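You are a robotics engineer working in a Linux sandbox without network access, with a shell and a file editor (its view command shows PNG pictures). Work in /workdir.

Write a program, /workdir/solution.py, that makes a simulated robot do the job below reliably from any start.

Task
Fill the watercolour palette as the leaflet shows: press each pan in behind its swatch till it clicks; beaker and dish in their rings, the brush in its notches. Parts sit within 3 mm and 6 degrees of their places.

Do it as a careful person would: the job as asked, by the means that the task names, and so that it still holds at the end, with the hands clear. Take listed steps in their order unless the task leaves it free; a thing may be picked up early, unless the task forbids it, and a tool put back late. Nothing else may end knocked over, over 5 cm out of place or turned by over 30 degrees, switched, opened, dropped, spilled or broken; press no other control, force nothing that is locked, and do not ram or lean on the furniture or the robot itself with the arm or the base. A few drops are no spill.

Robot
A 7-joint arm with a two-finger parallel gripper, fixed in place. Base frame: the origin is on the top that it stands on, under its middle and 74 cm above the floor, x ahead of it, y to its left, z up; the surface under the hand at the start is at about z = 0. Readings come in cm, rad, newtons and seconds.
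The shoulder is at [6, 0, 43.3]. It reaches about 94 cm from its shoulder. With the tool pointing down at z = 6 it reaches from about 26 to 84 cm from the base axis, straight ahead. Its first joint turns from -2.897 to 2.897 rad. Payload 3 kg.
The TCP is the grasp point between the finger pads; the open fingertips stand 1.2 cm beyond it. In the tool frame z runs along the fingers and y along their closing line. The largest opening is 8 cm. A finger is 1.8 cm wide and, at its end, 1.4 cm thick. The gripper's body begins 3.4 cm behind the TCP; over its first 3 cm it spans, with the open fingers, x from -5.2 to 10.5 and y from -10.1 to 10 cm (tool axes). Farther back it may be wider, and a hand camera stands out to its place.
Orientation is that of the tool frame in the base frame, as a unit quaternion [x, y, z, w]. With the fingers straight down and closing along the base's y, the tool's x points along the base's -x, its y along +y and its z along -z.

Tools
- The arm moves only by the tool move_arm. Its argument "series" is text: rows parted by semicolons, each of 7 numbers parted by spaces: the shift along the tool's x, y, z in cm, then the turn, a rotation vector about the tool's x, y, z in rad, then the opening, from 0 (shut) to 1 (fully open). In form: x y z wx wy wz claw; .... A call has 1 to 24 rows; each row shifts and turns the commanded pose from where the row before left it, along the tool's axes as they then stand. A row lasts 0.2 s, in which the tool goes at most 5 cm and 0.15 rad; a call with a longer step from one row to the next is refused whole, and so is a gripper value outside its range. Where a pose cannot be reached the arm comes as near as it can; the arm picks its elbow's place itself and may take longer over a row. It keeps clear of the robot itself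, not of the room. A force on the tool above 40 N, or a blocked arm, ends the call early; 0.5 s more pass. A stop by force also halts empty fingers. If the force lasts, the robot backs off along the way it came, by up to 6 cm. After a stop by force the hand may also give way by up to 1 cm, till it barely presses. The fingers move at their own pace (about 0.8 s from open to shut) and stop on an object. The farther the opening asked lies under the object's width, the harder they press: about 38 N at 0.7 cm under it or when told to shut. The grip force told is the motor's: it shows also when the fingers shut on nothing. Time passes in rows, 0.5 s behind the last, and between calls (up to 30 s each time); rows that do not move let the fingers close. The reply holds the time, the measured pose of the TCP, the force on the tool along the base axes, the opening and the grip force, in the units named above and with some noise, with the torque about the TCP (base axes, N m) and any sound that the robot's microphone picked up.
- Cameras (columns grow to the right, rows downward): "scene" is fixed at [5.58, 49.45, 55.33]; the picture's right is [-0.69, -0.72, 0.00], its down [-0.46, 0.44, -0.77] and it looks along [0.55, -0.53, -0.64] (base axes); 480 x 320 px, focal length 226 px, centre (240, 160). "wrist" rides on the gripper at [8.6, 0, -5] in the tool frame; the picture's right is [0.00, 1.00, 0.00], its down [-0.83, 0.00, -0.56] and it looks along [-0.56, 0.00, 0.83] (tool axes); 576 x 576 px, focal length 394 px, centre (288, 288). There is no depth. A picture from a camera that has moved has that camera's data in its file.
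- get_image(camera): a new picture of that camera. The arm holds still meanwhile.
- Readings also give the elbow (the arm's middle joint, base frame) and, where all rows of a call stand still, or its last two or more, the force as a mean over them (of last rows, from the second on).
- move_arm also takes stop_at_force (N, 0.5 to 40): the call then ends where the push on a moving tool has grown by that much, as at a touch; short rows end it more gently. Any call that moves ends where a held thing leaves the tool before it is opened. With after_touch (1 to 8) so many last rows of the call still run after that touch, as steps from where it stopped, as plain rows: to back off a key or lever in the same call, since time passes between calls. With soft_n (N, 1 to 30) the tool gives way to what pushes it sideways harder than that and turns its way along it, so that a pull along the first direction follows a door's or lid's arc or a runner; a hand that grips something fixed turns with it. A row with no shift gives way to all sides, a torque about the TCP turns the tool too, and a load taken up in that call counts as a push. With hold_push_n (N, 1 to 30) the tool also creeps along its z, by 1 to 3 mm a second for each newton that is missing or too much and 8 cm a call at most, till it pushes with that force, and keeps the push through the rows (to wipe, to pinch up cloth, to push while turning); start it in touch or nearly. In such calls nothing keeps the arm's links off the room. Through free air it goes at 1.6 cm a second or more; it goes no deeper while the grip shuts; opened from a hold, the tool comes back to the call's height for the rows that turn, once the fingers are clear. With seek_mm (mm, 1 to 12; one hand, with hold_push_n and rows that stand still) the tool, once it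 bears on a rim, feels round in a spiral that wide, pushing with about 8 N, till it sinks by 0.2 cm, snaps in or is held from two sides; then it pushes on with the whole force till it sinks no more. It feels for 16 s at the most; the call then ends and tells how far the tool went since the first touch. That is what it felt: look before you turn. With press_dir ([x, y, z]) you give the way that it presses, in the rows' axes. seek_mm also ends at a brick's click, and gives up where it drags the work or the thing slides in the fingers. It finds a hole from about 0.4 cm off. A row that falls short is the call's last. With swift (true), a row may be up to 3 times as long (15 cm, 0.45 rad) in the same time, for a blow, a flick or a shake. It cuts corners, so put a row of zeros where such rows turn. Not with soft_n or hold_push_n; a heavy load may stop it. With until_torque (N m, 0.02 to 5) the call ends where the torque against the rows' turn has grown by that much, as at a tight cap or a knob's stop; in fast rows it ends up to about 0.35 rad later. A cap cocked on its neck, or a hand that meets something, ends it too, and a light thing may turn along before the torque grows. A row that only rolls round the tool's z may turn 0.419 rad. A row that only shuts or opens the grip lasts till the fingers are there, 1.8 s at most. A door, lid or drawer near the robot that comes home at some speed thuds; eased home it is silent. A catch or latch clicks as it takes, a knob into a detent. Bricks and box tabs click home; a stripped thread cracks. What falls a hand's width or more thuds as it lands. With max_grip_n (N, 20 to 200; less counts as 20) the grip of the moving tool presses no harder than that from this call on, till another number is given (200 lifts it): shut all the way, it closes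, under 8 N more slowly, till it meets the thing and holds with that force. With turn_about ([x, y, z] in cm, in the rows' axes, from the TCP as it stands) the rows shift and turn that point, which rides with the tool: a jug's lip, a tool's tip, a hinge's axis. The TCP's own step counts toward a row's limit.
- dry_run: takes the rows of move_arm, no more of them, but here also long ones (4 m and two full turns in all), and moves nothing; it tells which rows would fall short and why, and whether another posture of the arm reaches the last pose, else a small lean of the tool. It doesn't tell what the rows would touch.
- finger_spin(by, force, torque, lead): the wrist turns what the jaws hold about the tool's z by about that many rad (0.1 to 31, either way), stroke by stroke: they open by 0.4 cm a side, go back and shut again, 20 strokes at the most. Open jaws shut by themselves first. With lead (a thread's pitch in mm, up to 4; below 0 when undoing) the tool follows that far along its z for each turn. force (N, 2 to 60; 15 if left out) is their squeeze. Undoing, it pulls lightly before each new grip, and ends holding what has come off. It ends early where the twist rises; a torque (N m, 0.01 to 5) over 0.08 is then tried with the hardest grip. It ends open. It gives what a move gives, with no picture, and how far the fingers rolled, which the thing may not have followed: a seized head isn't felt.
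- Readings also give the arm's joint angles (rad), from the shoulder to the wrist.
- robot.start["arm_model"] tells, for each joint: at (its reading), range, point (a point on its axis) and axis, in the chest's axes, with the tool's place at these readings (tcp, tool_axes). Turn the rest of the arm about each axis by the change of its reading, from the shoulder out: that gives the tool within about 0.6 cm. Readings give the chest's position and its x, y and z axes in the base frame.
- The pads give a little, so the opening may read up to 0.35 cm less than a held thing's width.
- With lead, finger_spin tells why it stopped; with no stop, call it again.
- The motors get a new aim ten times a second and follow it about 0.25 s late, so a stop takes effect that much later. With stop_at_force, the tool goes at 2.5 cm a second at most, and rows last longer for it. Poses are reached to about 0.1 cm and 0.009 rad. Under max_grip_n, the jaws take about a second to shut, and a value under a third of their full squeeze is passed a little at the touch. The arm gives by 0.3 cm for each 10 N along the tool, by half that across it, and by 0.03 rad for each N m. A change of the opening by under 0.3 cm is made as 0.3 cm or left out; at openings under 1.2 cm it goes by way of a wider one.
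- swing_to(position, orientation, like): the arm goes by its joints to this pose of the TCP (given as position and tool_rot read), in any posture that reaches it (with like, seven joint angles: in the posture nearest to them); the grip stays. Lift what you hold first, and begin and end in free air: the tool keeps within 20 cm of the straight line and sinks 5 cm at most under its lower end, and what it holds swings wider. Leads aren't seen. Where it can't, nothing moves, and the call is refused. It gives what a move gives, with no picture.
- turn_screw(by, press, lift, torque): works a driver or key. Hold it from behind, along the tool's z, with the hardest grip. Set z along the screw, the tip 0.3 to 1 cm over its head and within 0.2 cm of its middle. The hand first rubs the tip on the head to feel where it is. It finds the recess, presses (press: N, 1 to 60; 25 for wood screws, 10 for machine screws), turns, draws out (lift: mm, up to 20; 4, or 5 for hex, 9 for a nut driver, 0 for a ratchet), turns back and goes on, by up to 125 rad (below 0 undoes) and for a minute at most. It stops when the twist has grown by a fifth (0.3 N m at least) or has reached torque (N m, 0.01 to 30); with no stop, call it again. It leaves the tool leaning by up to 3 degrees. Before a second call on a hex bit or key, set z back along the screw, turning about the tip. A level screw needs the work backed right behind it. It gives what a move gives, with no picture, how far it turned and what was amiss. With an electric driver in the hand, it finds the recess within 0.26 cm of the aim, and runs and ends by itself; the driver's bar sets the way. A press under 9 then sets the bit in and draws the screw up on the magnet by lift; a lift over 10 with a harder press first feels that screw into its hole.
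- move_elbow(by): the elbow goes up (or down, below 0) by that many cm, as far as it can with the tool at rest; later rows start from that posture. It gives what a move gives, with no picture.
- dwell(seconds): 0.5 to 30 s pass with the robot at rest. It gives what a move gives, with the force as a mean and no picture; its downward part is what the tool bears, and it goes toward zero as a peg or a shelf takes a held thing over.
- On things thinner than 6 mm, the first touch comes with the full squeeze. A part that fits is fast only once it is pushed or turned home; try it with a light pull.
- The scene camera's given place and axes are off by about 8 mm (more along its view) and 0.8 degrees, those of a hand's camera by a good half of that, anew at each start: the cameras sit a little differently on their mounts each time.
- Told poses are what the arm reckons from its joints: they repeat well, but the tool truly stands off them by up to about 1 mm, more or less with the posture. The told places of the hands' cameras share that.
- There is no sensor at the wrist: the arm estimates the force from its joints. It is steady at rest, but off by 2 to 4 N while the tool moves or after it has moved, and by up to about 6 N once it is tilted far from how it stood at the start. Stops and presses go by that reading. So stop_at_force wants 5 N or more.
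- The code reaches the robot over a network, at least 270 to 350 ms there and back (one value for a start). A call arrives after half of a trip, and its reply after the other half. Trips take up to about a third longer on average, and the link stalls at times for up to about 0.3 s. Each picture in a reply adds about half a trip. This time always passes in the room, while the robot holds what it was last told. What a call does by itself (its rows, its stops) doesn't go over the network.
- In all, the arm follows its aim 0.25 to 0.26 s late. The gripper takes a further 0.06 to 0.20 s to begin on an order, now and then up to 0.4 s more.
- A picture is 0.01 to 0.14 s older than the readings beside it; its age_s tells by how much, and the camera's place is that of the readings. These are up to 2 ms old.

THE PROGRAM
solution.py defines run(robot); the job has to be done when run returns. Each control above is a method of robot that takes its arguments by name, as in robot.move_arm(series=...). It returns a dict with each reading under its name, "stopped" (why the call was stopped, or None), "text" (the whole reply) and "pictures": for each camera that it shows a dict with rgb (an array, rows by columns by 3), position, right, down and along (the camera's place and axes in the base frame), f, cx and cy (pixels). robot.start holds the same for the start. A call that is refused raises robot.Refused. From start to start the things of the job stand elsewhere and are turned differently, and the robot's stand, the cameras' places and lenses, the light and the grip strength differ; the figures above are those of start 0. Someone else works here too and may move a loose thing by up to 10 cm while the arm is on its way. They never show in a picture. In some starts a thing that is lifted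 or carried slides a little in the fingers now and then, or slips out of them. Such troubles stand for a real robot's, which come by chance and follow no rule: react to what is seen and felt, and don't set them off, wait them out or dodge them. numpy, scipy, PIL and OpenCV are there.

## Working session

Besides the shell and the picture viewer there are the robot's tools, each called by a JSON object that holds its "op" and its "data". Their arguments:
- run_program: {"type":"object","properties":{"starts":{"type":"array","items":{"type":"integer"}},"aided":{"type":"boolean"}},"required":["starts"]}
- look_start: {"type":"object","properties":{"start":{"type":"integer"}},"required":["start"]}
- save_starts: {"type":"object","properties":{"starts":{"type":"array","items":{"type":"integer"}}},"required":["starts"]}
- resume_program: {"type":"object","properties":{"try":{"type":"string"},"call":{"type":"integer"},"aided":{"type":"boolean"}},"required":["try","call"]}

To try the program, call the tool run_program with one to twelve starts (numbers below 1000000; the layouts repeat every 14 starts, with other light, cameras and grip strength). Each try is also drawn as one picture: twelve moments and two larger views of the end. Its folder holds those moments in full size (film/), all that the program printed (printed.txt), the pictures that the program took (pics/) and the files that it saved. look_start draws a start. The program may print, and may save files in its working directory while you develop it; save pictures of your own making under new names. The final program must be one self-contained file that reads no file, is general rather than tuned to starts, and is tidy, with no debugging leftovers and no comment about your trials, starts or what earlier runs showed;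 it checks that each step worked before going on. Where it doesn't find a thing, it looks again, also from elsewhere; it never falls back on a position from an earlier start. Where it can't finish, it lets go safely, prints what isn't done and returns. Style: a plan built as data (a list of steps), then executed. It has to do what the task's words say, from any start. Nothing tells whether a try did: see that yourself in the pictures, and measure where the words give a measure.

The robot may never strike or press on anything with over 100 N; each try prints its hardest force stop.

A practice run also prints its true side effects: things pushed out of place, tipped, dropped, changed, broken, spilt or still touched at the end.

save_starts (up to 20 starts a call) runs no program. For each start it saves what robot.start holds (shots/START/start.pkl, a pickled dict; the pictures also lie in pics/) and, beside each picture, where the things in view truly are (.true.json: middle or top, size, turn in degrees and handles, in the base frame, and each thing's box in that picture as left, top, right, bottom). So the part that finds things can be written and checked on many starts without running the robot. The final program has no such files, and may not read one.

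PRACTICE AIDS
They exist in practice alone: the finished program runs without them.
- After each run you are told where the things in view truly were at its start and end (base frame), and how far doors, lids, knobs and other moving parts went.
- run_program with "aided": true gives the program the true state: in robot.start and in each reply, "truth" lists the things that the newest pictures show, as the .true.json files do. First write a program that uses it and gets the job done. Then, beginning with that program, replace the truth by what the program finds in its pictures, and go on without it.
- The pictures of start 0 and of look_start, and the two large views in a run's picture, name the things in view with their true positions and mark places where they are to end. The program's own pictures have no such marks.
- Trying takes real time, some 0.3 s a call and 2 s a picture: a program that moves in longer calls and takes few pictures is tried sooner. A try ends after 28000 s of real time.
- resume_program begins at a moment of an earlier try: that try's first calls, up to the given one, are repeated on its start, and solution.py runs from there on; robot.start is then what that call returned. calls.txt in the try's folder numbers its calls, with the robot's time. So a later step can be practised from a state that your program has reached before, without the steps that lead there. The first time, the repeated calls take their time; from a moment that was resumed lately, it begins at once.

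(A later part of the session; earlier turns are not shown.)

```bash
cd /workdir && cat src/60_plan.py
```

```text
# ---------------------------------------------------------------------------------------
# Choosing grasps, places and routes
# ---------------------------------------------------------------------------------------

TABLE_SOLID = box((-200, 200), (-200, 200), (-10, 0))[None]
PICK_PLAYS, RELEASE_PLAY = (1.2, 0.6), 0.8
CARRY_LEVEL = 6.0
# Stops on a route: the share of the way, the rise, and the share of the way back to mid-reach.
ROUTES = ([[]] + [[(0.5, rise, 0)] for rise in (0, 2.5, 5)]
          + [[(0.25, rise, 0), (0.75, rise, 0)] for rise in (0, 2.5, 5)]
          + [[(share, rise, inward) for share in (0, 0.33, 0.67, 1)]
             for rise in (2.5, 5, 10, 20, 32) for inward in (0, 0.3, 0.8)])


@dataclass(eq=False)
class Grasp:
    """The tool's pose in the thing's frame, and the thing's pose in the tool frame once it is held."""
    thing: Thing
    tool: np.ndarray
    held: np.ndarray
    width: float
    opening: float
    depth: float  # of the fingertips under the thing's top
    cost: float


def over(T, solid, along=(0, 0, 1)):
    """A pose moved in a direction until its solid is at the level of carrying, or by 2 cm at least."""
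    boxes = T @ solid
    lowest = (boxes[:, 2, 3] - np.abs(boxes[:, 2, :3]).sum(1)).min()
    return pose(*np.multiply(along, max(2.0, CARRY_LEVEL - lowest) / along[2])) @ T


def aimed(target, distance, turn, pitch, in_tool):
    """The pose of the tool that puts a point into the middle of the picture."""
    x, y, z = np.transpose(target)
    heading = polar(pose(x, y))[..., 1] + turn
    return pose(x, y, z, heading, pitch) @ FINGERS_DOWN @ pose(*-apply(in_tool, [(0, 0, distance)])[0])


def awkwardness(T):
    """How far a pose lies beyond easy reach, or how far too near to the robot's stand."""
    x, y = T[..., 0, 3], T[..., 1, 3]
    (middle_x, middle_y, _), (half_x, half_y, _) = STAND_SOLID[0, :3, 3], np.diag(STAND_SOLID[0])[:3]
    return np.maximum(polar(T)[..., 0] - 79, 5 + np.minimum(half_x - abs(x - middle_x), half_y - abs(y - middle_y)))


def grasps(thing):
    """Ways to take a thing as it lies, the plainest first.

    A grasp that is twisted or rolled a little leaves a thing with flat sides square in the fingers.
    """
    shape, face = thing.shape, resting(thing.pose)[1]
    half = np.abs(FACES[face, :3, :3]) @ shape.half
    circular = shape.round and QUARTER_TURNS[face] != 1
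    heights = (half[2] - 0.75,) if QUARTER_TURNS[face] == 1 else shape.heights
    turn, twist, pitch, roll, height, shift, play = grid(
        np.radians(np.arange(0, 360, 15 if circular else 90)),
        (0, -0.22, 0.22) if shape is PAN else (0,),
        np.radians([0, -10, 10, -20, 20, -27, 27, -33, 33, -40, -47]),
        (0, -0.2, 0.2, -0.4, 0.4) if shape is BRUSH else (0, -0.12, 0.12),
        heights,
        (0, -1, 1, -2, 2, -4.5, 5.2, -7) if shape is BRUSH else (0, -0.5, 0.5) if circular else (0,),
        PICK_PLAYS).T
    width = 2 * np.where(np.abs(np.sin(turn)) > 0.5, half[0], half[1])
    opening = width + play + 2 * np.abs(twist)
    along = np.where(np.cos(turn) < 0, -shift, shift) + 0.7 * np.sin(pitch)
    tips = pose(along, 0, height - half[2] + 0.9 * np.abs(np.sin(pitch)), 0, pitch)
    tools, squares = (inv(FACES[face]) @ T @ tips @ FINGERS_DOWN @ pose(z=-FINGERTIP)
                      for T in (pose(yaw=turn + twist, roll=roll), pose(yaw=turn, roll=roll * (shape is BRUSH))))
    cost = (1.5 * np.abs(pitch) + 4 * np.abs(twist) + 10 * np.abs(roll)
            + 0.3 * (height != heights[0]) + 2 * np.abs(shift) / half[0] + 3 * (PICK_PLAYS[0] - play))
    order = np.argsort(cost, kind="stable")
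    return [Grasp(thing, tools[i], inv(squares[i]), width[i], opening[i], 2 * half[2] - height[i], cost[i])
            for i in order[opening[order] < FULL_OPENING]]


def tipping_grasps(thing):
    """Steep grasps, aimed at its middle, by which a fallen thing can be given a quarter turn toward upright."""
    found = []
    for turn, pitch in grid(np.arange(4) * np.pi / 2, np.radians([-47, -40, 33, -52])):
        facing = pose(yaw=-turn) @ FACES[resting(thing.pose)[1]]
        length, width, height = 2 * np.abs(facing[:3, :3]) @ thing.shape.half
        if (pose(pitch=-np.sign(pitch) * np.pi / 2) @ facing)[2, 2] > facing[2, 2] + 0.5:
            past_middle = min(0.9, 0.7 * min(length, height) - 1.25)
            tool = inv(facing) @ pose(pitch=pitch) @ FINGERS_DOWN @ pose(z=past_middle - FINGERTIP)
            depth = past_middle + 0.35 * (length + height)
            found.append(Grasp(thing, tool, inv(tool), width, width + PICK_PLAYS[0], depth, abs(pitch + 0.8) - 2))
    return found


def end_grasps(brush):
    """The grasps of one end of the brush in which the fingers point toward the other."""
    return [grasp for grasp in grasps(brush) if grasp.tool[0, 3] * grasp.tool[0, 2] < -2]


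class Bench:
    """What is known of the table, and which moves are free on it."""

    def __init__(self, chain, things):
        self.chain, self.things = chain, things
        self.board = self.first_board = self.leaflet = self.rest = None
        self.table_points = [np.zeros(2)]

    def supports(self):
        """Boxes that the fingertips may come very near to."""
        placed = ((self.board, BOARD_SOLID), (self.rest, REST_SOLID))
        return np.concatenate([TABLE_SOLID] + [T @ solid for T, solid in placed if T is not None])

    def obstacles(self, *without):
        """All other boxes."""
        return np.concatenate([self.fixtures()] + [t.pose @ t.shape.solid for t in self.things
                                                   if t.pose is not None and t not in without])

    def fixtures(self):
        """The robot's stand, the leaflet and, since a wall may be there, all that lies behind it."""
        if self.leaflet is None:
            return STAND_SOLID
        back = (inv(self.first_board) @ self.leaflet)[1, 3] + 19.5
        wall = self.first_board @ box((-200, 200), (back, back + 100), (-10, 200))
        return np.concatenate([STAND_SOLID, self.leaflet @ LEAFLET_SOLID, [wall]])

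    def screens(self, *without):
        """Boxes that may hide a thing, and that it can't lie in."""
        return np.concatenate([self.board @ BOARD_SOLID[:1], self.obstacles(*without)])

    def props(self):
        """Boxes that a fallen thing may lie or lean on."""
        return np.concatenate([self.supports()[1:], self.obstacles()])

    def table(self):
        """Points all over the part of the table that the arm can work on."""
        points = apply(self.first_board, grid(steps(48, 3), steps(24, 3) - 3, [-1]))
        radius = polar(pose(*points.T))[:, 0]
        return points[(radius > 15) & (radius < 87)]

    def in_sight(self, eye, points):
        """Which of the points are on that part of the table and not hidden from the eye."""
        x, y, _ = apply(inv(self.first_board), points).T
        return (np.abs(x) < 55) & (np.abs(y + 2) < 32) & ~behind(eye, points, self.screens())

    def locate(self, views):
        """Find all things afresh, upright on the table or on the brush's rest."""
        for thing in self.things:
            thing.pose = None
        for shape in (BEAKER, BRUSH, DISH, PAN):
            things = [thing for thing in self.things if thing.shape is shape]
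            found = sightings(views, things, [(0, shape.floors[0])], self.in_sight, self.screens())
            doubts = np.minimum([[sighting.doubt(thing) for sighting in found] for thing in things], 0.3)
            for i, j in zip(*linear_sum_assignment(doubts)):
                if doubts[i, j] < 0.3:
                    self.note(things[i], found[j].pose)
                    self.table_points.append(found[j].pose[:2, 3])

    def note(self, thing, T):
        """Take up the pose at which a thing is seen; the brush also tells where its rest is."""
        thing.pose = T
        if thing.shape is BRUSH and abs(T[2, 3] - REST_FLOOR - BRUSH.half[2]) < 0.25:
            self.rest = T

    def loose(self, *without):
        return [thing for thing in self.things if not thing.done and thing.pose is not None and thing not in without]

    def move_board(self, board):
        for thing in self.things:
            if thing.done:
                thing.pose = board @ inv(self.board) @ thing.pose
        self.board = board

    def ease(self, ways, hands, supports, obstacles):
        """The cost of taking each hand along its way (n, stops, 4, 4); infinite where it can't go."""
        cost, stops = np.full(len(ways), np.inf), ways.shape[1]
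        if not len(ways):
            return cost
        hands = np.broadcast_to(hands, (len(ways),) + hands.shape[-3:])
        free = np.flatnonzero(clearance(ways[:, :1] @ hands, np.concatenate([supports, obstacles]), 0.2) > 0.1)
        if len(free):
            joints, reached = self.chain.solve(ways[free].reshape(-1, 4, 4))
            solid = self.chain.solid(joints, np.repeat(hands[free], stops, 0))
            near, room = (clearance(solid, boxes, 1.0).reshape(-1, stops).min(1) for boxes in (supports, obstacles))
            strain = np.maximum(0, 0.3 - np.minimum(joints - self.chain.low, self.chain.high - joints)).sum(1)
            good = reached.reshape(-1, stops).all(1) & (near > 0.02) & (room > 0.1)
            cost[free[good]] = (2 * (1 - room) ** 2 + strain.reshape(-1, stops).max(1))[good]
        return cost

    def viewpoints(self, points, distance, in_tool, least=1, earlier=()):
        """A few poses of the tool that show the points from about that distance, unlike earlier views."""
        near = np.linalg.norm(points[:, None] - points, axis=2) < 0.3 * distance
        aims = np.unique(np.round(near @ points / near.sum(1, keepdims=True) / (0.2 * distance)), axis=0,
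                         return_index=True)[1]
        aim, turn, pitch = grid(aims, (0, -0.9, 0.9, 2.4), (-0.45, -0.2, -0.75, 0.05, 0.3)).T
        middles = (near @ points / near.sum(1, keepdims=True))[aim.astype(int)]
        tools = aimed(middles, distance, turn, pitch, in_tool)
        cost = self.ease(tools[:, None], hand_solid(FULL_OPENING) @ np.diag([1.2, 1.2, 1.2, 1]),
                         pose(z=CARRY_LEVEL) @ TABLE_SOLID, self.obstacles())
        cost += 0.3 * np.abs(turn) + np.abs(pitch + 0.45)
        for view in earlier:
            cost += 4 * np.exp(-np.sum(((tools @ in_tool)[:, :3, 3] - view.eye) ** 2, 1) / (0.6 * distance) ** 2)
        tools, cost = tools[np.isfinite(cost)], cost[np.isfinite(cost)]
        seen = np.zeros((len(tools), len(points)), bool)
        for row, camera in zip(seen, tools @ in_tool):
            x, y, z = apply(inv(camera), points).T
            row[:] = ((np.abs(x) < 0.6 * z) & (y > -0.6 * z) & (y < 0.25 * z) & (z < 1.3 * distance)
                      & ~behind(camera[:3, 3], points, self.fixtures()))
        chosen = []
        while seen.size and seen.sum(1).max() >= least:
            best = np.argmax(seen.sum(1) / (1 + 0.3 * cost))
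            chosen.append(tools[best])
            seen &= ~seen[best]
        return sorted(chosen, key=lambda tool: polar(tool)[1])

    def free_spot(self, thing):
        """A place on the bare table, in easy reach, at which a thing can be taken from all sides."""
        outline = cv2.convexHull(np.array(self.table_points, np.float32))
        spots = from_polar(*grid(np.arange(38, 66, 3), steps(2.4, 0.06), [0]).T)[:, :3, 3]
        spots = spots[[cv2.pointPolygonTest(outline, (x, y), False) > 0 for x, y, _ in spots]]
        others = np.concatenate([self.supports()[1:], self.obstacles(thing)])
        room = clearance(pose(*spots.T)[:, None] @ box((0, 0.1), (0, 0.1), (0, 6)), others, 11.0)
        detour = 0.25 * np.abs(polar(pose(*spots.T))[:, 0] - 47) + 0.05 * np.linalg.norm(spots - thing.pose[:3, 3], axis=1)
        return spots[np.argmax(room - detour)]

    def lies(self, grasp):
        """Poses in which a held thing can be set down at a free spot, and their costs.

        The more upright the better; on its side, it should face a way from which the arm can tip it further.
        """
        thing, shape = grasp.thing, grasp.thing.shape
        x, y, _ = self.free_spot(thing)
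        face, lean, turn = grid(range(1 if shape is BRUSH else len(FACES)), steps(0.4, 0.2), np.arange(8) * np.pi / 4).T
        faces, quarters = FACES[face.astype(int)], QUARTER_TURNS[face.astype(int)]
        level = pose(yaw=-numbers(faces @ inv(grasp.held) @ FINGERS_DOWN)[:, 3]) @ faces
        length, _, height = (np.abs(level[:, :3, :3]) @ shape.half).T
        lying = pose(yaw=turn, pitch=lean) @ level
        poses = pose(x, y, np.abs(lying[:, 2, :3]) @ shape.half, polar(pose(x, y))[1]) @ lying
        room = clearance(poses[:, None] @ shape.solid, np.concatenate([self.supports()[1:], self.obstacles(thing)]))
        averted = np.abs(wrap(np.arctan2(lying[:, 1, 2], lying[:, 0, 2]) - np.pi / 2)) * (quarters == 1)
        steady = (room > 1) & (np.abs(lean) < 0.6 * np.arctan2(length, height))
        return poses[steady], (1.8 - 0.2 * room + 3 * quarters + 0.5 * averted + 2 * np.abs(lean))[steady]

    def choose_place(self, grasp, final):
        """Where to put a held thing: its pose, whether that is its place, and the cost.

        Short of its place, it goes to a free spot; failing that, the brush goes back on its rest.
        """
        thing, hand = grasp.thing, hand_solid(grasp.width + RELEASE_PLAY)

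        def choices():
            if final:
                yield self.board @ thing.place @ thing.shape.turns, 0.0, True
            yield *self.lies(grasp), False
            if thing.shape is BRUSH and self.rest is not None:
                yield self.rest[None], 2.0, False

        for poses, extra, home in choices():
            tools = poses @ inv(grasp.held)
            cost = self.ease(pose(z=[0, 1.5, 4.2]) @ tools[:, None], hand, self.supports(), self.obstacles(thing))
            cost += extra + 0.05 * np.abs(polar(tools)[:, 3] - 0.5)
            if np.isfinite(cost).any():
                return poses[np.argmin(cost)], home, cost.min()
        return None, False, np.inf

    def choose_stroke(self, grasp, thing):
        """The tool's way on which the held brush reaches over a thing and rakes it into reach, and the cost."""
        heading, pull = grid(np.radians(np.arange(0, 360, 15)), (3, 5, 7, 10)).T
        lines = pose(*thing.pose[:2, 3], 0, heading)
        track = lines[:, None] @ pose(np.outer(-pull, (0.3, 0.65, 1))) @ (inv(lines) @ thing.pose)[:, None]
        supports, obstacles = self.supports(), self.obstacles(thing, grasp.thing)
        room = clearance((track[:, :, None] @ thing.shape.solid).reshape(len(track), -1, 4, 4),
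                         np.concatenate([supports[1:], obstacles]), 2.5)
        left = np.maximum(0, awkwardness(track[:, -1]))
        useful = np.flatnonzero((room > 0.3) & (left < min(4, awkwardness(thing.pose) - 2)))
        if not len(useful):
            return None, np.inf
        i, slope, beyond = grid(useful, (0.55, 0.45, 0.35, 0.25), (3, 2, 1)).T
        i = i.astype(int)
        extent, _, half_height = (np.abs((inv(lines[i]) @ thing.pose)[:, :3, :3]) @ thing.shape.half).T
        start, above = extent + beyond, 2 * half_height + 1.2
        low, high = np.maximum(0.45, above - 0.9 - beyond * np.tan(slope)), above + 4
        back, end = start - pull[i] - 4, start - pull[i]
        along, heights = np.c_[back, back, start, start, end, end, back], np.c_[high, above, above, low, low, above, above]
        tip = pose(-BRUSH.half[0], yaw=np.pi * (grasp.tool[0, 3] > 0))
        ways = lines[i, None] @ pose(along, 0, heights, 0, -slope[:, None]) @ tip @ inv(grasp.held)
        hand = np.concatenate([hand_solid(grasp.width), grasp.held @ BRUSH.solid @ np.diag([1, 1, 0.3, 1])])
        cost = self.ease(ways, hand, supports, obstacles)
        cost += (2.5 - room + 0.3 * left + 0.1 * pull)[i] + (3 - beyond) + 3 * (0.55 - slope)
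        return ways[np.argmin(cost)], cost.min()

    def best_grasp(self, options, use, shunned, without):
        """The grasp that costs least, with the cost of its use counted in; None if there is none."""
        thing, best, least = options[0].thing, None, np.inf
        options = [g for g in options if not any(np.allclose(g.tool, s.tool) for s in shunned)]
        supports = np.concatenate([self.supports(), thing.pose @ thing.shape.solid])
        obstacles = self.obstacles(thing, *without)
        for batch in (options[i:i + 48] for i in range(0, len(options), 48)):
            if batch[0].cost >= least:
                break
            ways = thing.pose @ np.array([g.tool for g in batch])[:, None] @ pose(z=[0, -1.5, -3.5, -CARRY_LEVEL])
            costs = self.ease(ways, hand_solid([g.opening for g in batch]), supports, obstacles)
            costs += [g.cost for g in batch]
            for i in np.argsort(costs)[:6]:
                if costs[i] < least:
                    total = costs[i] + use(batch[i])[-1]
                    if total < least:
                        best, least = batch[i], total
        return best

    def choose_grasp(self, thing, final, shunned=(), without=()):
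        """A grasp by which to put a thing into its place if final, else aside."""
        options = tipping_grasps(thing) + grasps(thing)
        return self.best_grasp(options, partial(self.choose_place, final=final), shunned, without)

    def choose_rake(self, brush, thing, shunned=(), without=()):
        """A grasp of the brush by which to rake a thing."""
        return self.best_grasp(end_grasps(brush), partial(self.choose_stroke, thing=thing), shunned, without)

    def routes(self, start, joints, goal, hand, *without):
        """Free routes for the hand, each a list of tool poses with their joint angles."""
        ends = polar(np.array([start, goal]))
        obstacles = np.concatenate([pose(z=CARRY_LEVEL - 2) @ TABLE_SOLID, self.obstacles(*without)])
        share, rise, inward = np.array([stop for route in ROUTES for stop in route]).T
        stops = ends[0] + np.outer(share, ends[1] - ends[0])
        stops[:, 0] += inward * (45 - stops[:, 0])
        stops[:, 2] = np.maximum(stops[:, 2], ends[:, 2].min() + rise)
        stops[:, 4:] *= 1 - inward[:, None]
        poses = np.concatenate([from_polar(*stops.T), [goal]])
        angles, reached = self.chain.solve(poses)
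        tight = []
        for route, end in zip(ROUTES, np.cumsum([len(route) for route in ROUTES])):
            chosen = [*range(end - len(route), end), -1]
            if not reached[chosen].all():
                continue
            path = np.concatenate([np.linspace(a, b, 3 + int(np.abs(b - a).max() / 0.03))
                                   for a, b in itertools.pairwise([joints, *angles[chosen]])])
            solid = self.chain.solid(path, hand)
            room = clearance(solid, obstacles, 1.5)
            gone = np.r_[0, np.cumsum(np.linalg.norm(np.diff(solid[:, -1, :3, 3], axis=0), axis=1))]
            wanted = np.minimum(1.5, np.minimum(room[0] + 0.2 * gone, room[-1] + 0.2 * (gone[-1] - gone)))
            if (room > wanted - 0.15).all():
                yield list(zip(poses[chosen], angles[chosen]))
            elif room.min() > min(0.1, room[0] - 0.05):
                tight.append((np.sum(np.maximum(0, wanted - room)), chosen))
        for _, chosen in sorted(tight):
            yield list(zip(poses[chosen], angles[chosen]))
```

```bash
cd /workdir && cat src/80_job.py
```

```text
# ---------------------------------------------------------------------------------------
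# The job
# ---------------------------------------------------------------------------------------

# The steps in the leaflet's order: the thing, its shape, its colour and its place in the board frame.
PLAN = ([(f"{name} pan", PAN, colour, pose(x, y, 0.7)) for (name, colour), (x, y, _) in zip(PAINTS.items(), BAYS)]
        + [("beaker", BEAKER, (18, 24, 60), pose(9.8, 5.8, 2.6)),
           ("dish", DISH, (195, 180, 160), pose(9.8, -1.8, 1.0)),
           ("brush", BRUSH, (120, 12, 8), pose(-0.4, -7.8, 1.35))])
TRIES = 10
TOLERANCE = 0.2
# Views in search of the board: how far the hand draws back and rises, and its turn.
SEEKING_VIEWS = [(back, rise, turn) for back, rise in ((0, 0), (8, 14)) for turn in (0, 1.0, 2.0, 3.0, -1.9, -1.0)]
# Views of the swatches for calibration: the turn from their bearing, the pitch and the distance.
CALIBRATION_VIEWS = ((0, -0.3, 38), (-1.2, -0.3, 23), (0, -0.1, 20), (1.5, -0.3, 23))


class Job:
    def __init__(self, robot):
        self.robot, self.arm = robot, Arm(robot)
        self.things = [Thing(*step) for step in PLAN]
        self.bench = Bench(self.arm.chain, self.things)
        self.rig = Rig(inv(self.arm.tool) @ told_camera(robot.start["pictures"]["wrist"]))
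        self.grasp = None
        self.missing = {}

    # Moving and looking

    def look(self):
        """Take a picture; a held thing is measured in it and then masked."""
        grasp, picture = self.grasp, self.robot.get_image(camera="wrist")["pictures"]["wrist"]
        view = View(picture, self.rig, self.arm.width, STAND_SOLID[:0 if grasp else 1])
        if grasp:
            grasp.held = measure_hold(view, grasp.thing.shape, grasp.held)
            view.mask(view.tool @ grasp.held @ grasp.thing.shape.solid)
        return view

    def route(self, goal):
        arm, grasp = self.arm, self.grasp
        hand, carried = hand_solid(arm.width), ()
        if grasp:
            hand, carried = np.concatenate([hand, grasp.held @ grasp.thing.shape.solid]), (grasp.thing,)
        return next(self.bench.routes(arm.tool, arm.joints, goal, hand, *carried), None)

    def travel(self, goal):
        """Go through free air to a pose of the tool."""
        route = self.route(goal)
        if route is None:
            raise Trouble("there is no free route")
        for tool, joints in route:
            self.arm.swing(tool, joints)
            self.check_move()

    def slide(self, goal):
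        """Go straight through free air."""
        self.arm.slide(goal)
        self.check_move()

    def check_move(self):
        self.check_hold()
        if self.arm.stopped:
            raise Trouble(f"the arm was stopped ({self.arm.stopped})")

    def check_hold(self):
        grasp = self.grasp
        if grasp and self.arm.width < grasp.width - 0.6:
            self.grasp = None
            self.lose(grasp.thing, self.arm.tool @ grasp.held)
            raise Trouble(f"the {grasp.thing.name} is not in the fingers")

    def looks_from(self, tools):
        """Pictures from those poses of the tool that the arm can get to."""
        for tool in tools:
            if self.route(tool):
                self.travel(tool)
                yield self.look()

    def views(self, points, distance, least=1, earlier=()):
        """Pictures that show the points."""
        return list(self.looks_from(self.bench.viewpoints(points, distance, self.rig.in_tool, least, earlier)))

    def views_around(self, point, distance):
        """Pictures of one point from three sides."""
        views = []
        for farther in (0, 2, 5):
            views += self.views(point[None], distance + farther, earlier=views)
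        return views

    # Finding things

    def seek_board(self):
        """Rise and turn the hand about till the board is seen, and return its rough pose."""
        arm = self.arm
        arm.slide(pose(z=max(0, 40 - arm.tool[2, 3])) @ arm.tool, pace=4)
        radius, bearing, height = polar(arm.tool)[:3]
        for view in self.looks_from(from_polar(min(radius, 60) - back, bearing, height + rise, turn)
                                    for back, rise, turn in SEEKING_VIEWS):
            board, value = spot_board(view)
            if value > 0.85:
                return board
        raise Impasse("the board is not to be seen")

    def calibrate_camera(self):
        """Look at the swatches from several sides, which gives the rig and the board's exact pose."""
        bench, rig = self.bench, self.rig
        middle = apply(bench.board, SWATCHES).mean(0)
        for extra in (0, 0.25, -0.25):
            views, tools = [], []
            for view in self.looks_from(aimed(middle, distance, turn + extra, pitch, rig.in_tool)
                                        for turn, pitch, distance in CALIBRATION_VIEWS):
                views.append(view)
                tools.append(self.arm.tool)
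            if len(views) >= 3:
                rig.register(np.array(tools), np.array([view.told for view in views]))
                bench.board, error = calibrate(rig, views)
                if error < 0.8:
                    return views
        raise Impasse("the camera could not be calibrated")

    def survey(self):
        """Find the board and the leaflet, then the loose things, from high up and again from close by."""
        bench = self.bench
        bench.board = bench.first_board = self.seek_board()
        bench.leaflet = bench.board @ pose(0, 12, -BOARD_TOP, roll=LEAFLET_LEAN)
        board_views = self.calibrate_camera()
        views = self.views(bench.table(), 48, least=3)
        leaflet, value = spot_leaflet(board_views + views, bench.board)
        if value > 0.5:
            bench.leaflet = leaflet
        bench.locate(views)
        if len(bench.loose()) < len(self.things):
            views += self.views(bench.table(), 42, earlier=views)
            bench.locate(views)
        if not bench.loose():
            raise Impasse("the loose things are not to be seen")
        bench.locate(views + self.views(np.array([thing.pose[:3, 3] for thing in bench.loose()]), 28))
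        return True

    def find_board_again(self):
        bench, views = self.bench, []
        for aim in ((0, 0, 0), (-14, 0, 0), (14, 0, 0), (0, -14, 0)):
            views += self.views(apply(bench.board, [aim]), 40, earlier=views)
            board, value = max(map(spot_board, views), key=lambda spotted: spotted[1], default=(None, 0))
            boards = [follow_board(view, board, bench.obstacles()) for view in views if value > 0.85]
            for board in boards:
                if board is not None:
                    return bench.move_board(board)
        raise Impasse("the board is not to be seen")

    def lose(self, thing, last_pose):
        thing.pose, thing.done, self.missing[thing] = None, False, last_pose[:3, 3] * (1, 1, 0)

    def review(self, views, things, correct=True):
        """Give up as missing the things that the views don't show where they were, and correct the others."""
        for thing in things:
            sighting = appraise(views, thing.shape, thing.pose, self.bench.screens(thing), 0.6)
            if sighting and sighting.score < GONE:
                self.lose(thing, thing.pose)
            elif sighting and sighting.score > THERE and correct:
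                self.bench.note(thing, sighting.pose)

    def search(self, thing):
        """Look for a thing near where it went missing and all over the table, then again from other sides."""
        bench, earlier = self.bench, []
        nearby = self.missing.pop(thing, bench.board[:3, 3]) + grid(steps(10, 2.5), steps(10, 2.5), [0])
        lies = [(face, floor) for face in thing.shape.faces for floor in thing.shape.floors + (BOARD_TOP,)]
        for points, distances in ((nearby, (34, 30)), (bench.table(), (48,)), (nearby, (26, 26)), (bench.table(), (40,))):
            known = len(earlier)
            for distance in distances:
                earlier += self.views(points, distance, 3, earlier)
            self.review(earlier[known:], bench.loose())
            for lead in sightings(earlier[known:], [thing], lies, bench.in_sight, bench.screens())[:3]:
                if lead.doubt(thing) < 0.5 and thing.pose is None:
                    self.study(thing, lead.pose[:3, 3])
            if thing.pose is not None:
                return

    def study(self, thing, point):
        """Look closely at what may be a missing thing, and take up the pose of whichever it is."""
        views, screens = self.views_around(point, 21 + max(thing.shape.half)), self.bench.screens()
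        T = tumbled(views, thing, point, screens, self.bench.props())
        if T is None:
            return
        sighting = appraise(views, thing.shape, T, screens)
        found = min((other for other in self.things if other.shape is thing.shape and not other.done),
                    key=lambda other: sighting.doubt(other) + 0.01 * (other is not thing) + 0.15 * (other.pose is not None))
        if sighting.doubt(found) < -0.3:
            self.bench.note(found, T)
            self.missing.pop(found, None)

    # Taking and putting

    def approach(self, thing, choose):
        """Bring the open fingers close over a thing, watching it and its neighbours, and return the grasp."""
        arm, bench, shunned, sought = self.arm, self.bench, [], [thing]
        for _ in range(TRIES):
            if thing.pose is None:
                self.search(thing)
            if thing.pose is None:
                raise Impasse(f"the {thing.name} is nowhere to be seen")
            for other in list(self.missing):
                sought.append(other)
                if other.pose is None:
                    self.search(other)
            if thing.pose is None:
                continue
            grasp = choose(shunned)
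            if grasp is None:
                self.make_way(thing, choose)
                continue
            planned = thing.pose @ grasp.tool
            hover = over(planned, hand_solid(grasp.opening)[len(PALM_SOLID):], -planned[:3, 2])
            arm.grip(grasp.opening)
            self.travel(hover)
            views = [self.look()]
            self.review(views, [thing])
            self.review(views, bench.loose(*sought), correct=False)
            if self.missing or np.abs(thing.pose @ grasp.tool - planned).max() > 0.6:
                continue
            planned = thing.pose @ grasp.tool
            self.slide(planned @ pose(z=-grasp.depth - 1.0))
            self.review([self.look()], [thing])
            if not self.missing and np.abs(thing.pose @ grasp.tool - planned).max() < 0.4:
                if arm.reaches(thing.pose @ grasp.tool):
                    return grasp
                shunned.append(grasp)
            self.slide(hover)
        raise Impasse(f"no grasp of the {thing.name} came about")

    def take(self, thing, choose):
        """Lift a thing by a grasp that choose gives."""
        arm, grasp = self.arm, self.approach(thing, choose)
        pick = thing.pose @ grasp.tool
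        self.slide(pick @ pose(z=-grasp.depth - 0.3))
        if not arm.slide(pick, pace=0.4, stop_at_force=12):
            self.lose(thing, thing.pose)
            raise Trouble(f"the fingers met something at the {thing.name}")
        arm.grip(0)
        if abs(arm.width - grasp.width) > 0.6:
            arm.grip(grasp.opening)
            self.lose(thing, thing.pose)
            raise Trouble(f"the fingers did not shut on the {thing.name} as they should")
        self.grasp, thing.done = grasp, False
        self.slide(over(pick, grasp.held @ thing.shape.solid, -pick[:3, 2]))

    def make_way(self, thing, choose):
        """Make a thing ready to be taken: by a closer look, by setting it or a neighbour aside, or by raking it in."""
        bench = self.bench
        neighbours = sorted(bench.loose(thing), key=lambda t: np.linalg.norm((t.pose - thing.pose)[:3, 3]))[:4]
        self.review(self.views_around(thing.pose[:3, 3], 26), [thing, *neighbours])
        if self.missing or choose():
            return
        for other in [thing] + neighbours:
            aside = np.linalg.norm((other.pose[:3, 3] - bench.free_spot(other))[:2]) < 3
            if not aside and bench.choose_grasp(other, False) and (other is thing or choose(without=[other])):
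                self.take(other, partial(bench.choose_grasp, other, False))
                return self.put(False)
        self.rake(thing)

    def rake(self, thing):
        """Draw a thing into reach with the end of the brush, and put the brush down."""
        bench, brush = self.bench, next(t for t in self.things if t.shape is BRUSH)
        if thing is brush or brush.pose is None or not any(np.isfinite(bench.choose_stroke(grasp, thing)[1])
                                                           for grasp in end_grasps(brush)[:4]):
            raise Impasse(f"there is no way to take the {thing.name}")
        self.take(brush, partial(bench.choose_rake, brush, thing))
        self.look()
        way, cost = bench.choose_stroke(self.grasp, thing)
        if np.isfinite(cost):
            self.travel(way[0])
            self.lose(thing, pose(*(way[4] - way[3])[:3, 3]) @ thing.pose)
            for tool in way[1:]:
                self.arm.slide(tool, pace=0.5, stop_at_force=10)
                self.check_hold()
            self.slide(way[0])
        self.put(False)

    def carry(self, final):
        """Bring the held thing over its place if that is final and within reach, else over a free spot."""
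        bench, grasp, thing = self.bench, self.grasp, self.grasp.thing
        planned = None
        for _ in range(5):
            place, home, _ = bench.choose_place(grasp, final)
            if place is None:
                break
            if planned is not None and np.abs(place - planned).max() < 0.6:
                return place, home
            self.travel(over(place, thing.shape.solid) @ inv(grasp.held))
            view, planned = self.look(), place
            board = follow_board(view, bench.board, bench.obstacles(thing)) if home else bench.board
            if board is None:
                self.find_board_again()
                planned = None
            else:
                bench.move_board(board)
        raise Trouble(f"there is no way to put the {thing.name} down")

    def put(self, final):
        grasp, thing = self.grasp, self.grasp.thing
        place, home = self.carry(final)
        tool = place @ inv(grasp.held)
        across = unit(np.cross(tool[:3, 1], (0, 0, 1)))
        shifts = (0,) if thing.shape is BRUSH else (0, 0.25, -0.25)
        self.arm.clicks = 0
        if not any(self.lower(pose(*shift * across) @ tool) or not home for shift in shifts):
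            raise Trouble(f"the {thing.name} does not go into its place")
        if home and thing.shape is PAN:
            self.press_in()
        else:
            self.release()
        self.grasp, thing.pose = None, place
        self.slide(pose(z=7) @ self.arm.aim)
        if home:
            self.check_place(thing, [self.look()] if thing.shape is PAN else self.views_around(place[:3, 3], 24))
        elif place[2, 2] < 0.99:
            self.lose(thing, place)

    def lower(self, tool):
        """Lower the held thing till it touches, and tell whether the tool got down to about that pose."""
        self.slide(pose(z=1.6) @ tool)
        self.arm.slide(pose(z=-0.4) @ tool, pace=0.25, stop_at_force=7)
        self.check_hold()
        return self.arm.tool[2, 3] < tool[2, 3] + 0.35

    def release(self, push=0.0):
        self.arm.slide(pose(z=-push) @ self.arm.tool)
        self.arm.grip(self.grasp.width + RELEASE_PLAY)

    def press_in(self):
        """Press the held pan till it clicks and let go; with a higher grip if it doesn't, or pops out again."""
        arm = self.arm
        for _ in range(3):
            start = arm.tool
            for depth in (0.5, 0.8, 1.0, 1.2, 1.5):
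                if arm.clicks < 1 and arm.push < 28:
                    arm.slide(pose(z=-depth) @ start, pace=0.2)
            self.release(0.15)
            if arm.clicks > 0:
                return
            arm.slide(pose(z=0.15) @ arm.tool)
            arm.grip(0)
            self.check_hold()
        raise Trouble(f"the {self.grasp.thing.name} did not click in")

    def check_place(self, thing, views):
        """Count a thing as done unless the views show it gone from its place, or off it by the swatches."""
        bench, screens = self.bench, self.bench.screens(thing)
        views = showing(views, thing.shape, thing.pose, screens)
        for view in views:
            board = follow_board(view, bench.board, bench.obstacles())
            if board is not None:
                view.camera = bench.board @ inv(board) @ view.camera
        spread = np.add(level_spread(thing.shape, thing.pose, 0.6), (0, 0, 0.4 * (len(views) > 1), 0, 0, 0))
        T, score = fit(views, thing.shape, thing.pose, spread) if views else (thing.pose, THERE)
        self.report(thing, (inv(thing.pose) @ T)[:3, 3], score, len(views))
        thing.done = np.linalg.norm((T - thing.pose)[:3, 3]) < TOLERANCE
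        if score < GONE:
            self.lose(thing, thing.pose)
        elif not thing.done:
            thing.pose = T

    def report(self, *a):
        pass

    # Carrying out the plan

    def recover(self):
        """Get the hand into free air and empty."""
        arm, grasp = self.arm, self.grasp
        if grasp:
            self.slide(over(arm.tool, grasp.held @ grasp.thing.shape.solid))
            self.put(False)
        elif arm.tool[2, 3] < 2 * CARRY_LEVEL:
            arm.slide(over(arm.tool, hand_solid(arm.width)[len(PALM_SOLID):], -arm.tool[:3, 2]))

    def persist(self, action, *arguments):
        """Do something, starting over whenever it goes wrong, and tell whether it came about."""
        for attempt in range(TRIES):
            try:
                if attempt or self.grasp:
                    self.recover()
                if action(*arguments):
                    return True
            except Trouble as trouble:
                print(f"Trouble: {trouble}.")
                if isinstance(trouble, Impasse):
                    break
        return False

    def step(self, thing):
        """Take a thing and put it into its place; aside for a new grasp if it is askew in the fingers."""
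        self.take(thing, partial(self.bench.choose_grasp, thing, True))
        self.put(self.arm.width < self.grasp.width + 0.05)
        return thing.done

    def inspect(self):
        """Look over the board and reopen the steps whose things are no longer in their places."""
        self.find_board_again()
        placed = [thing for thing in self.things if thing.done]
        views = self.views(np.array([thing.place[:3, 3] for thing in self.things]) @ self.bench.board[:3, :3].T
                           + self.bench.board[:3, 3], 30)
        self.review(views, placed, correct=False)
        return True

    def withdraw(self):
        """Set down what may still be in the fingers, right where it is, and raise the hand."""
        arm = self.arm
        if self.grasp:
            arm.slide(pose(z=-arm.tool[2, 3]) @ arm.tool, pace=0.5, stop_at_force=7)
            self.release()
        arm.slide(pose(z=max(0, 18 - arm.tool[2, 3])) @ arm.tool)


def run(robot):
    job = Job(robot)
    if job.persist(job.survey):
        for _ in range(3):
            for thing in job.things:
                if not thing.done:
                    job.persist(job.step, thing)
            job.persist(job.inspect)
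            if all(thing.done for thing in job.things):
                break
    job.withdraw()
    left = [thing.name for thing in job.things if not thing.done]
    print(f"Not done: {', '.join(left)}." if left else "The palette is filled.")
```

```bash
cd /workdir && cat dev/ld.py dev/sub.py dev/cases.py dev/tail_log.py dev/tail_drop.py dev/tail_resume.py dev/tr.sh dev/mc.py dev/t46.py
```

```text
import sys,glob,time; sys.path.insert(0,'/workdir/dev')
from u import *
import u
for f in sorted(glob.glob('/workdir/src/[0-9]*.py')): exec(compile(open(f).read(),f,'exec'))
np.set_printoptions(suppress=True,precision=3,linewidth=170)
def toolof(r): return frame(Rotation.from_quat(r['tool_rot']).as_matrix(),r['position'])
def rig_of(d):
    rig=Rig(None); L=d['log']; rig.register(np.array([toolof(e['reading']) for e in L]),np.array([told_camera(e['pic']) for e in L])); return rig
def views(d,rig=None,names=None):
    out=[]; rig=rig or rig_of(d)
    for i,e in enumerate(d['log']):
        if e['pic']['rgb'].shape[0]!=576 or (names and e['name'] not in names): continue
        v=View(e['pic'],rig,e['reading']['grip_width'],STAND_SOLID[:0 if e.get('grasp') else 1]); v.name=e['name']; v.e=e; v.i=i; out.append(v)
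    return out
def dots(v,im,P,c=(0,255,0),s=1):
    for q in v.project(np.reshape(P,(-1,3))):
        if abs(q).max()<3000: cv2.circle(im,tuple(np.round(((q+.5)*s-.5)*16).astype(int)),12,c,-1,cv2.LINE_AA,4)
def calibrated(run,names=None):
    d=LOG(run); rig=rig_of(d); B,e=calibrate(rig,views(d,rig,('cal','find_board','calibrate_camera'))[-4:])
    return d,views(d,rig,names),rig,B,e
def tpose(t): return pose(*t['centre'],np.radians(t['yaw']))
RUNS=['010_start0','011_start11','012_start1','012_start2','012_start4','012_start5','012_start6','012_start7']
NAMES={**{f'{c} pan':f'{c} paint pan' for c in PAINTS},'beaker':'water beaker','dish':'porcelain dish','brush':'mop brush'}
def truth(v,name): return next((t for t in v.e['truth'] or [] if t['name']==NAMES.get(name,name)),None)
def crop(v,c,half,size,im=None):
    u=v.project(np.array([c],float))[0]; r=half/v.pixel_size(np.array(c,float)); s=size/(2*r)
    M=np.array([[s,0,size/2-s*u[0]],[0,s,size/2-s*u[1]]])
    return cv2.warpAffine((v.rgb if im is None else im).astype('u1'),M,(size,size),flags=cv2.INTER_CUBIC),M
def mark(im,M,uv,c=(0,255,0),r=14):
    for q in np.reshape(uv,(-1,2))@M[:,:2].T+M[:,2]:
        if abs(q).max()<3000: cv2.circle(im,tuple(np.round(q*16).astype(int)),r,c,-1,cv2.LINE_AA,4)
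def label(im,t): cv2.putText(im,t,(2,11),0,.4,(0,0,0),3); cv2.putText(im,t,(2,11),0,.4,(255,255,255),1)
def shapeof(n): return PAN if 'pan' in n else {'beaker':BEAKER,'dish':DISH,'brush':BRUSH}[n]
def wirepx(v,shape,T):
    p,d,l,r,c=shape.wires; e=apply(inv(T),[v.eye])[0]; l,r=(((e-p)*n).sum(1)>0 for n in(l,r))
    return v.project(apply(T,p[(l^r)|l&c]))
def shown(v,shape,T,half,size,text='',c=(0,255,0)):
    im,M=crop(v,T[:3,3],half,size); mark(im,M,wirepx(v,shape,T),c); label(im,text); return im
def bench_at(d,i):
    e=d['log'][i]; b=Bench(Chain(d['start']),[Thing(*p) for p in PLAN]); b.board,b.leaflet=e['board'],e['leaflet']; b.first_board=b.board
    for t in b.things: t.pose=e['poses'][t.name]; t.done=t.name in e['done']
    first=next(x for x in d['log'] if x['current']); b.rest=first['poses']['brush']; b.table_points+=[p[:2,3] for p in first['poses'].values() if p is not None]
    return b
def sub(f,a,b,n=1):
    f='/workdir/src/'+f if '/' not in f else f
    s=open(f).read(); assert s.count(a)>=1,(f,a); open(f,'w').write(s.replace(a,b,n))
def between(f,a,b,new):
    f='/workdir/src/'+f; s=open(f).read(); i=s.index(a); j=s.index(b,i); open(f,'w').write(s[:i]+new+s[j:])
# builds tmp/cases.pkl : every episode in which a thing was searched for, with truth
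exec(open('/workdir/dev/ld.py').read())
out=[]
for run in sys.argv[1:]:
    d=LOG(run); L=d['log']; rig=rig_of(d); rig.mount=L[-1]['mount']; i=0
    while i<len(L):
        if L[i]['name']!='search': i+=1; continue
        j=i
        while j<len(L) and L[j]['name'] in('search','study') and L[j]['current']==L[i]['current'] and j-i<16: j+=1
        name=L[i]['current']; T=[t for e in L[i:j] for t in e['truth'] or [] if t['name']==NAMES[name]]
        if T and L[i]['poses'][name] is None and not any(c['run']==run and c['name']==name and np.allclose(c['truth']['centre'],T[0]['centre'],atol=.3) for c in out):
            allT={}
            for e in L[:j]: allT.update({t['name']:t for t in e['truth'] or []})
            e=L[i]; first=next(x for x in L if x['current'])
            out.append(dict(run=run,i=i,name=name,truth=T[0],all=allT,rig=rig,board=e['board'],leaflet=e['leaflet'],poses=e['poses'],done=e['done'],rest=first['poses']['brush'],
                pics=[(x['name'],{**x['pic'],'rgb':cv2.imencode('.png',x['pic']['rgb'])[1]},x['reading']['grip_width']) for x in L[i:j]]))
        while j<len(L) and L[j]['name'] in('search','study') and L[j]['current']==name: j+=1
        i=j
pickle.dump(out,open('tmp/cases.pkl','wb'))
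for n,c in enumerate(out): print(n,c['run'][2:],c['name'].split()[0],apply(inv(c['board']),[c['truth']['centre']])[0].round(1),c['truth']['tilt'],''.join(p[0][1] for p in c['pics']))


# ---- dev tail: logging ----
import pickle, sys, time, traceback
NAMES={**{f'{c} pan':f'{c} paint pan' for c in PAINTS},'beaker':'water beaker','dish':'porcelain dish','brush':'mop brush'}
class Spy:
    def __init__(s,robot):
        s._r=robot; s.start=robot.start; s.Refused=robot.Refused; s.last=robot.start; s.log=[]; s.T={}; s.calls=[]; s.fresh={}; s.job=None; s.n=0
        s.note(robot.start)
    def note(s,r):
        s.fresh={t['name']:t for t in r.get('truth') or []}; s.T.update(s.fresh)
    def __getattr__(s,name):
        f=getattr(s._r,name)
        def g(**k):
            who=[]; fr=sys._getframe(1)
            while fr and fr.f_code.co_name!='run': who.append(fr.f_code.co_name); fr=fr.f_back
            s.n+=1
            try: r=f(**k)
            except s.Refused as x:
                s.calls.append(f'{s.n} {name} {"<".join(who[:3])} REFUSED {x}'); raise
            if name=='get_image':
                s.note(r); p=dict(r['pictures'][k['camera']]); p['jpg']=cv2.imencode('.png',p.pop('rgb'))[1]; j=s.job
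                s.log.append(dict(name=[w for w in who[1:] if w not in('views','views_around','looks_from')][0],who=who,n=s.n,pic=p,reading={k:v for k,v in s.last.items() if k not in('pictures','truth')},truth=r.get('truth'),
                    mount=j.rig.mount,board=j.bench.board,leaflet=j.bench.leaflet,poses={t.name:t.pose for t in j.things},done=[t.name for t in j.things if t.done],
                    grasp=j.grasp and (j.grasp.thing.name,j.grasp.held.copy(),j.grasp.width),current=getattr(j,'current',None)))
                s.calls.append(f'{s.n} picture {len(s.log)-1} {s.log[-1]["name"]}')
            elif name=='dry_run': s.calls.append(f'{s.n} dry {r["text"][:150]}')
            else:
                s.last=r
                x=[l for l in r['text'].split('\n') if not l.startswith(('t:','position','tool_rot','wrist_force','torque','grip_','joint','elbow','chest','stops so','mean force'))]
                s.calls.append(f"{s.n} {r['t']:.0f}s {name[:5]} {'<'.join(who[:3])} p={r['position']} F={r['wrist_force']} w={r['grip_width']} g={r['grip_force']} q3={r['joint angles'][2]:.2f} {' | '.join(x)}")
            return r
        return g
_print=print; _spy=[None]
def print(*a):
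    _print(*a)
    if _spy[0]: _spy[0].calls.append('## '+' '.join(map(str,a)))
_init=Job.__init__; _step=Job.step; _run=run
def init(s,robot): _init(s,robot); robot.job=s
def step(s,t): s.current=t.name; s.robot.calls.append(f'cpu {time.process_time():.0f}'); s.robot.calls.append('== '+t.name); return _step(s,t)
def report(s,t,o,sc,n):
    r=s.robot.T.get(NAMES[t.name]); b=s.robot.T.get('palette board')
    s.robot.calls.append(f'## in_place {t.name} {np.round(o,2).tolist()} {sc:.2f} n={n} truth {r and b and (apply(inv(pose(*b["centre"][:2],1.8,np.radians(b["yaw"]))@t.place),[r["centre"]])[0].round(2),r["tilt"])}')
Job.report=report
Job.__init__=init; Job.step=step
def run(robot):
    spy=_spy[0]=Spy(robot); t0=time.time()
    try: _run(spy)
    except Exception: _print(traceback.format_exc()[-420:])
    finally:
        pickle.dump(dict(log=spy.log,T=spy.T,start=dict(robot.start)),open('log.pkl','wb')); open('trace.txt','w').write('\n'.join(spy.calls)+'\n')
        _print('real %.0f s, cpu %.0f s'%(time.time()-t0,time.process_time()))


# ---- dev tail: drop things on purpose, then do their steps ----
def _run(robot):
    job=Job(robot); job.persist(job.survey); arm,b=job.arm,job.bench
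    rng=np.random.default_rng(int(robot.start['position'][0]*100))
    for i,t in enumerate(job.things):
        job.current=t.name
        if i in (1,3,5,7,9,10,11,12,13,14):
            robot.calls.append('== drop '+t.name)
            try:
                p0=t.pose[:3,3].copy(); job.take(t,partial(b.choose_grasp,t,False)); g=job.grasp
                for _ in range(30):
                    p=p0+rng.uniform(.1,1)*((b.board@t.place)[:3,3]-p0); tilt=rng.choice([.3,.7,1.]) if t.shape is not BRUSH else .1
                    r,bearing=polar(pose(*p))[:2]
                    tool=from_polar(r,bearing,0,rng.uniform(-.5,2),-tilt*rng.uniform(.5,.9),tilt*rng.uniform(-.5,.5))
                    goal=pose(z=rng.uniform(0,1))@over(tool,np.concatenate([hand_solid(8),g.held@t.shape.solid]))
                    if job.route(goal): break
                job.travel(goal); arm.grip(8); job.grasp=None; job.lose(t,arm.tool@g.held); robot.dwell(seconds=2)
                job.views(goal[None,:3,3]*(1,1,0),36); r=robot.T[NAMES[t.name]]; t0=robot.last['t']
                robot.calls.append(f"## dropped {t.name} {apply(inv(b.board),[r['centre']])[0].round(1)} tilt {r['tilt']}")
            except Trouble as x: print(t.name,x)
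        ok=job.persist(job.step,t); robot.calls.append(f'## result {t.name} {ok}')
        if not ok: print(t.name,'FAILED')
    job.withdraw()


# ---- dev tail: resume ----
_run2=run
def run(robot):
    old=pickle.load(open('/workdir/runs/016_start12/log.pkl','rb'))['start']
    _print(sorted(robot.start))
    r=robot.dwell(seconds=0.5); p=robot.get_image(camera='wrist')
    class R:
        start={**old,**r,'pictures':p['pictures'],'arm_model':old['arm_model']}
        def __getattr__(s,n): return getattr(robot,n)
    _run2(R())
def _run(robot):
    job=Job(robot); a=job.arm; a.slide(from_polar(50,polar(a.tool)[1],30)); job.persist(job.survey)
    for t in job.things[1:2]+job.things[-1:]: print(t.name,job.persist(job.step,t))
#!/bin/bash
# tr.sh RUN from to  (line numbers) compact trace
sed -n "$2,$3p" /workdir/runs/$1/trace.txt | grep -v "^cpu\| dry every" | sed 's/move_ slide<//; s/swing swing<travel</~/; s/q3=[-0-9.]* //; s/ g=[0-9.]*//; s/the force on the tool changed.*/touch/; s/; the commanded pose.*//; s/picture/pic/' | cut -c1-${4:-120}
exec(open('/workdir/dev/ld.py').read())
LAY=pickle.load(open('/workdir/tmp/layouts.pkl','rb')); START=pickle.load(open('/workdir/runs/019_start25/log.pkl','rb'))['start']
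def world(k):
    L=LAY[k]; things=[Thing(*p) for p in PLAN]; b=Bench(Chain(START),things)
    b.board=b.first_board=tpose(L['palette board']); b.leaflet=tpose(L['leaflet'])@pose(0,-9.65,-13.3,roll=LEAFLET_LEAN)
    for t in things: b.note(t,tpose(L[NAMES[t.name]])); b.table_points.append(t.pose[:2,3])
    return b
class FakeArm:
    def __init__(s,chain): s.chain=chain; s.width=s.opening=8; s.stopped=None; s.push=0; s.clicks=0; s.job=None
    def slide(s,goal,opening=None,pace=2,**o):
        if o.get('stop_at_force')==7: goal=pose(z=.4)@goal; s.clicks=1
        j,ok=s.chain.solve(goal[None]); s.tool=s.aim=goal; s.joints=j[0]
        if not ok[0]: s.job.events.append('short')
        return True
    def grip(s,o): s.opening=o; s.width=o or s.job.next_width
    def reaches(s,g): return True
    def swing(s,g,j): s.tool=s.aim=g; s.joints=j; return True
class Fake(Job):
    def __init__(s,b):
        s.bench=b; s.things=b.things; s.arm=FakeArm(b.chain); s.arm.job=s; s.grasp=None; s.missing={}; s.events=[]; s.true={}; s.arm.slide(from_polar(*polar(b.board@pose(0,-4))[:2],14))
        s.rig=Rig(inv(toolof(START))@told_camera(START['pictures']['wrist']))
    def look(s): return None
    def views(s,*a,**k): return []
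    def views_around(s,*a): return []
    def review(s,*a,**k): pass
    def approach(s,t,c): g=Job.approach(s,t,c); s.next_width=g.width-.1; return g
    def lose(s,t,T): s.true[t]=T; Job.lose(s,t,T)
    def search(s,t): s.missing.pop(t); T=s.true[t].copy(); R,f=resting(T); T=T if T[2,2]>.999 else pose(*T[:2,3],np.abs(FACES[f,2,:3])@t.shape.half,numbers(R)[3])@FACES[f]; s.bench.note(t,T)
    def check_place(s,t,v): t.done=True
    def rake(s,t): s.events.append('rake'); Job.rake(s,t)
    def put(s,f):
        t=s.grasp.thing; Job.put(s,f)
        if not t.done: s.events.append('aside '+t.name.split()[0])
follow_board=lambda v,b,s:b
_p=print
def print(*a):
    if a and str(a[0]).startswith('Trouble'): J.events.append(a[0][9:])
    else: _p(*a,flush=True)
def placed(b,n):
    for t in b.things[:n]: t.pose=b.board@t.place; t.done=True
def room(b,t,T): return clearance((T@t.shape.solid)[None],np.concatenate([b.supports()[1:],b.obstacles(t)]),9.)[0]
def attempt(b,t):
    global J
    J=Fake(b); t0=time.time(); ok=J.persist(J.step,t); return ok,J.events,time.time()-t0
exec(open('/workdir/dev/ld.py').read())
def load(run):
    d=LOG(run); rig=rig_of(d); rig.mount=d['log'][-1]['mount']; return d,rig
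def view(d,rig,i):
    e=d['log'][i]; v=View(e['pic'],rig,e['reading']['grip_width'],STAND_SOLID[:0 if e.get('grasp') else 1]); v.e=e; v.i=i; v.name=e['name']; return v
if __name__=='__main__':
  rows=[]
  for run,name in (('020_start38','white pan'),('020_start28','pink pan'),('020_start28','blue pan'),('020_start28','green pan'),('020_start28','black pan'),('020_start28','beaker'),('020_start28','brush')):
    d,rig=load(run); L=d['log']; I=[i for i,e in enumerate(L) if e['current']==name]; i0=next(i for i in I if L[i]['who'][-1]=='_run' and L[i]['name']=='_run'); I=[i for i in I if i>i0]
    print(run,name,' '.join(f"{i}{L[i]['name'][:2]}" for i in I[:26])); r=truth(view(d,rig,i0),name); ims=[]
    for i in I:
        v=view(d,rig,i); r=truth(v,name) or r; c=np.array(r['centre'])
        if len(ims)<7 and v.sees(c[None])[0]:
            im,M=crop(v,c,3.5 if 'pan' in name else 10,150); T=L[i]['poses'][name]
            if T is not None: mark(im,M,wirepx(v,shapeof(name),T))
            label(im,f"{i} {v.name[:6]} {r['tilt']}"); ims.append(im)
    rows.append(np.hstack(ims+[ims[0]*0]*(7-len(ims))))
  cv2.imwrite('tmp/a.png',np.vstack(rows)[...,::-1])
```

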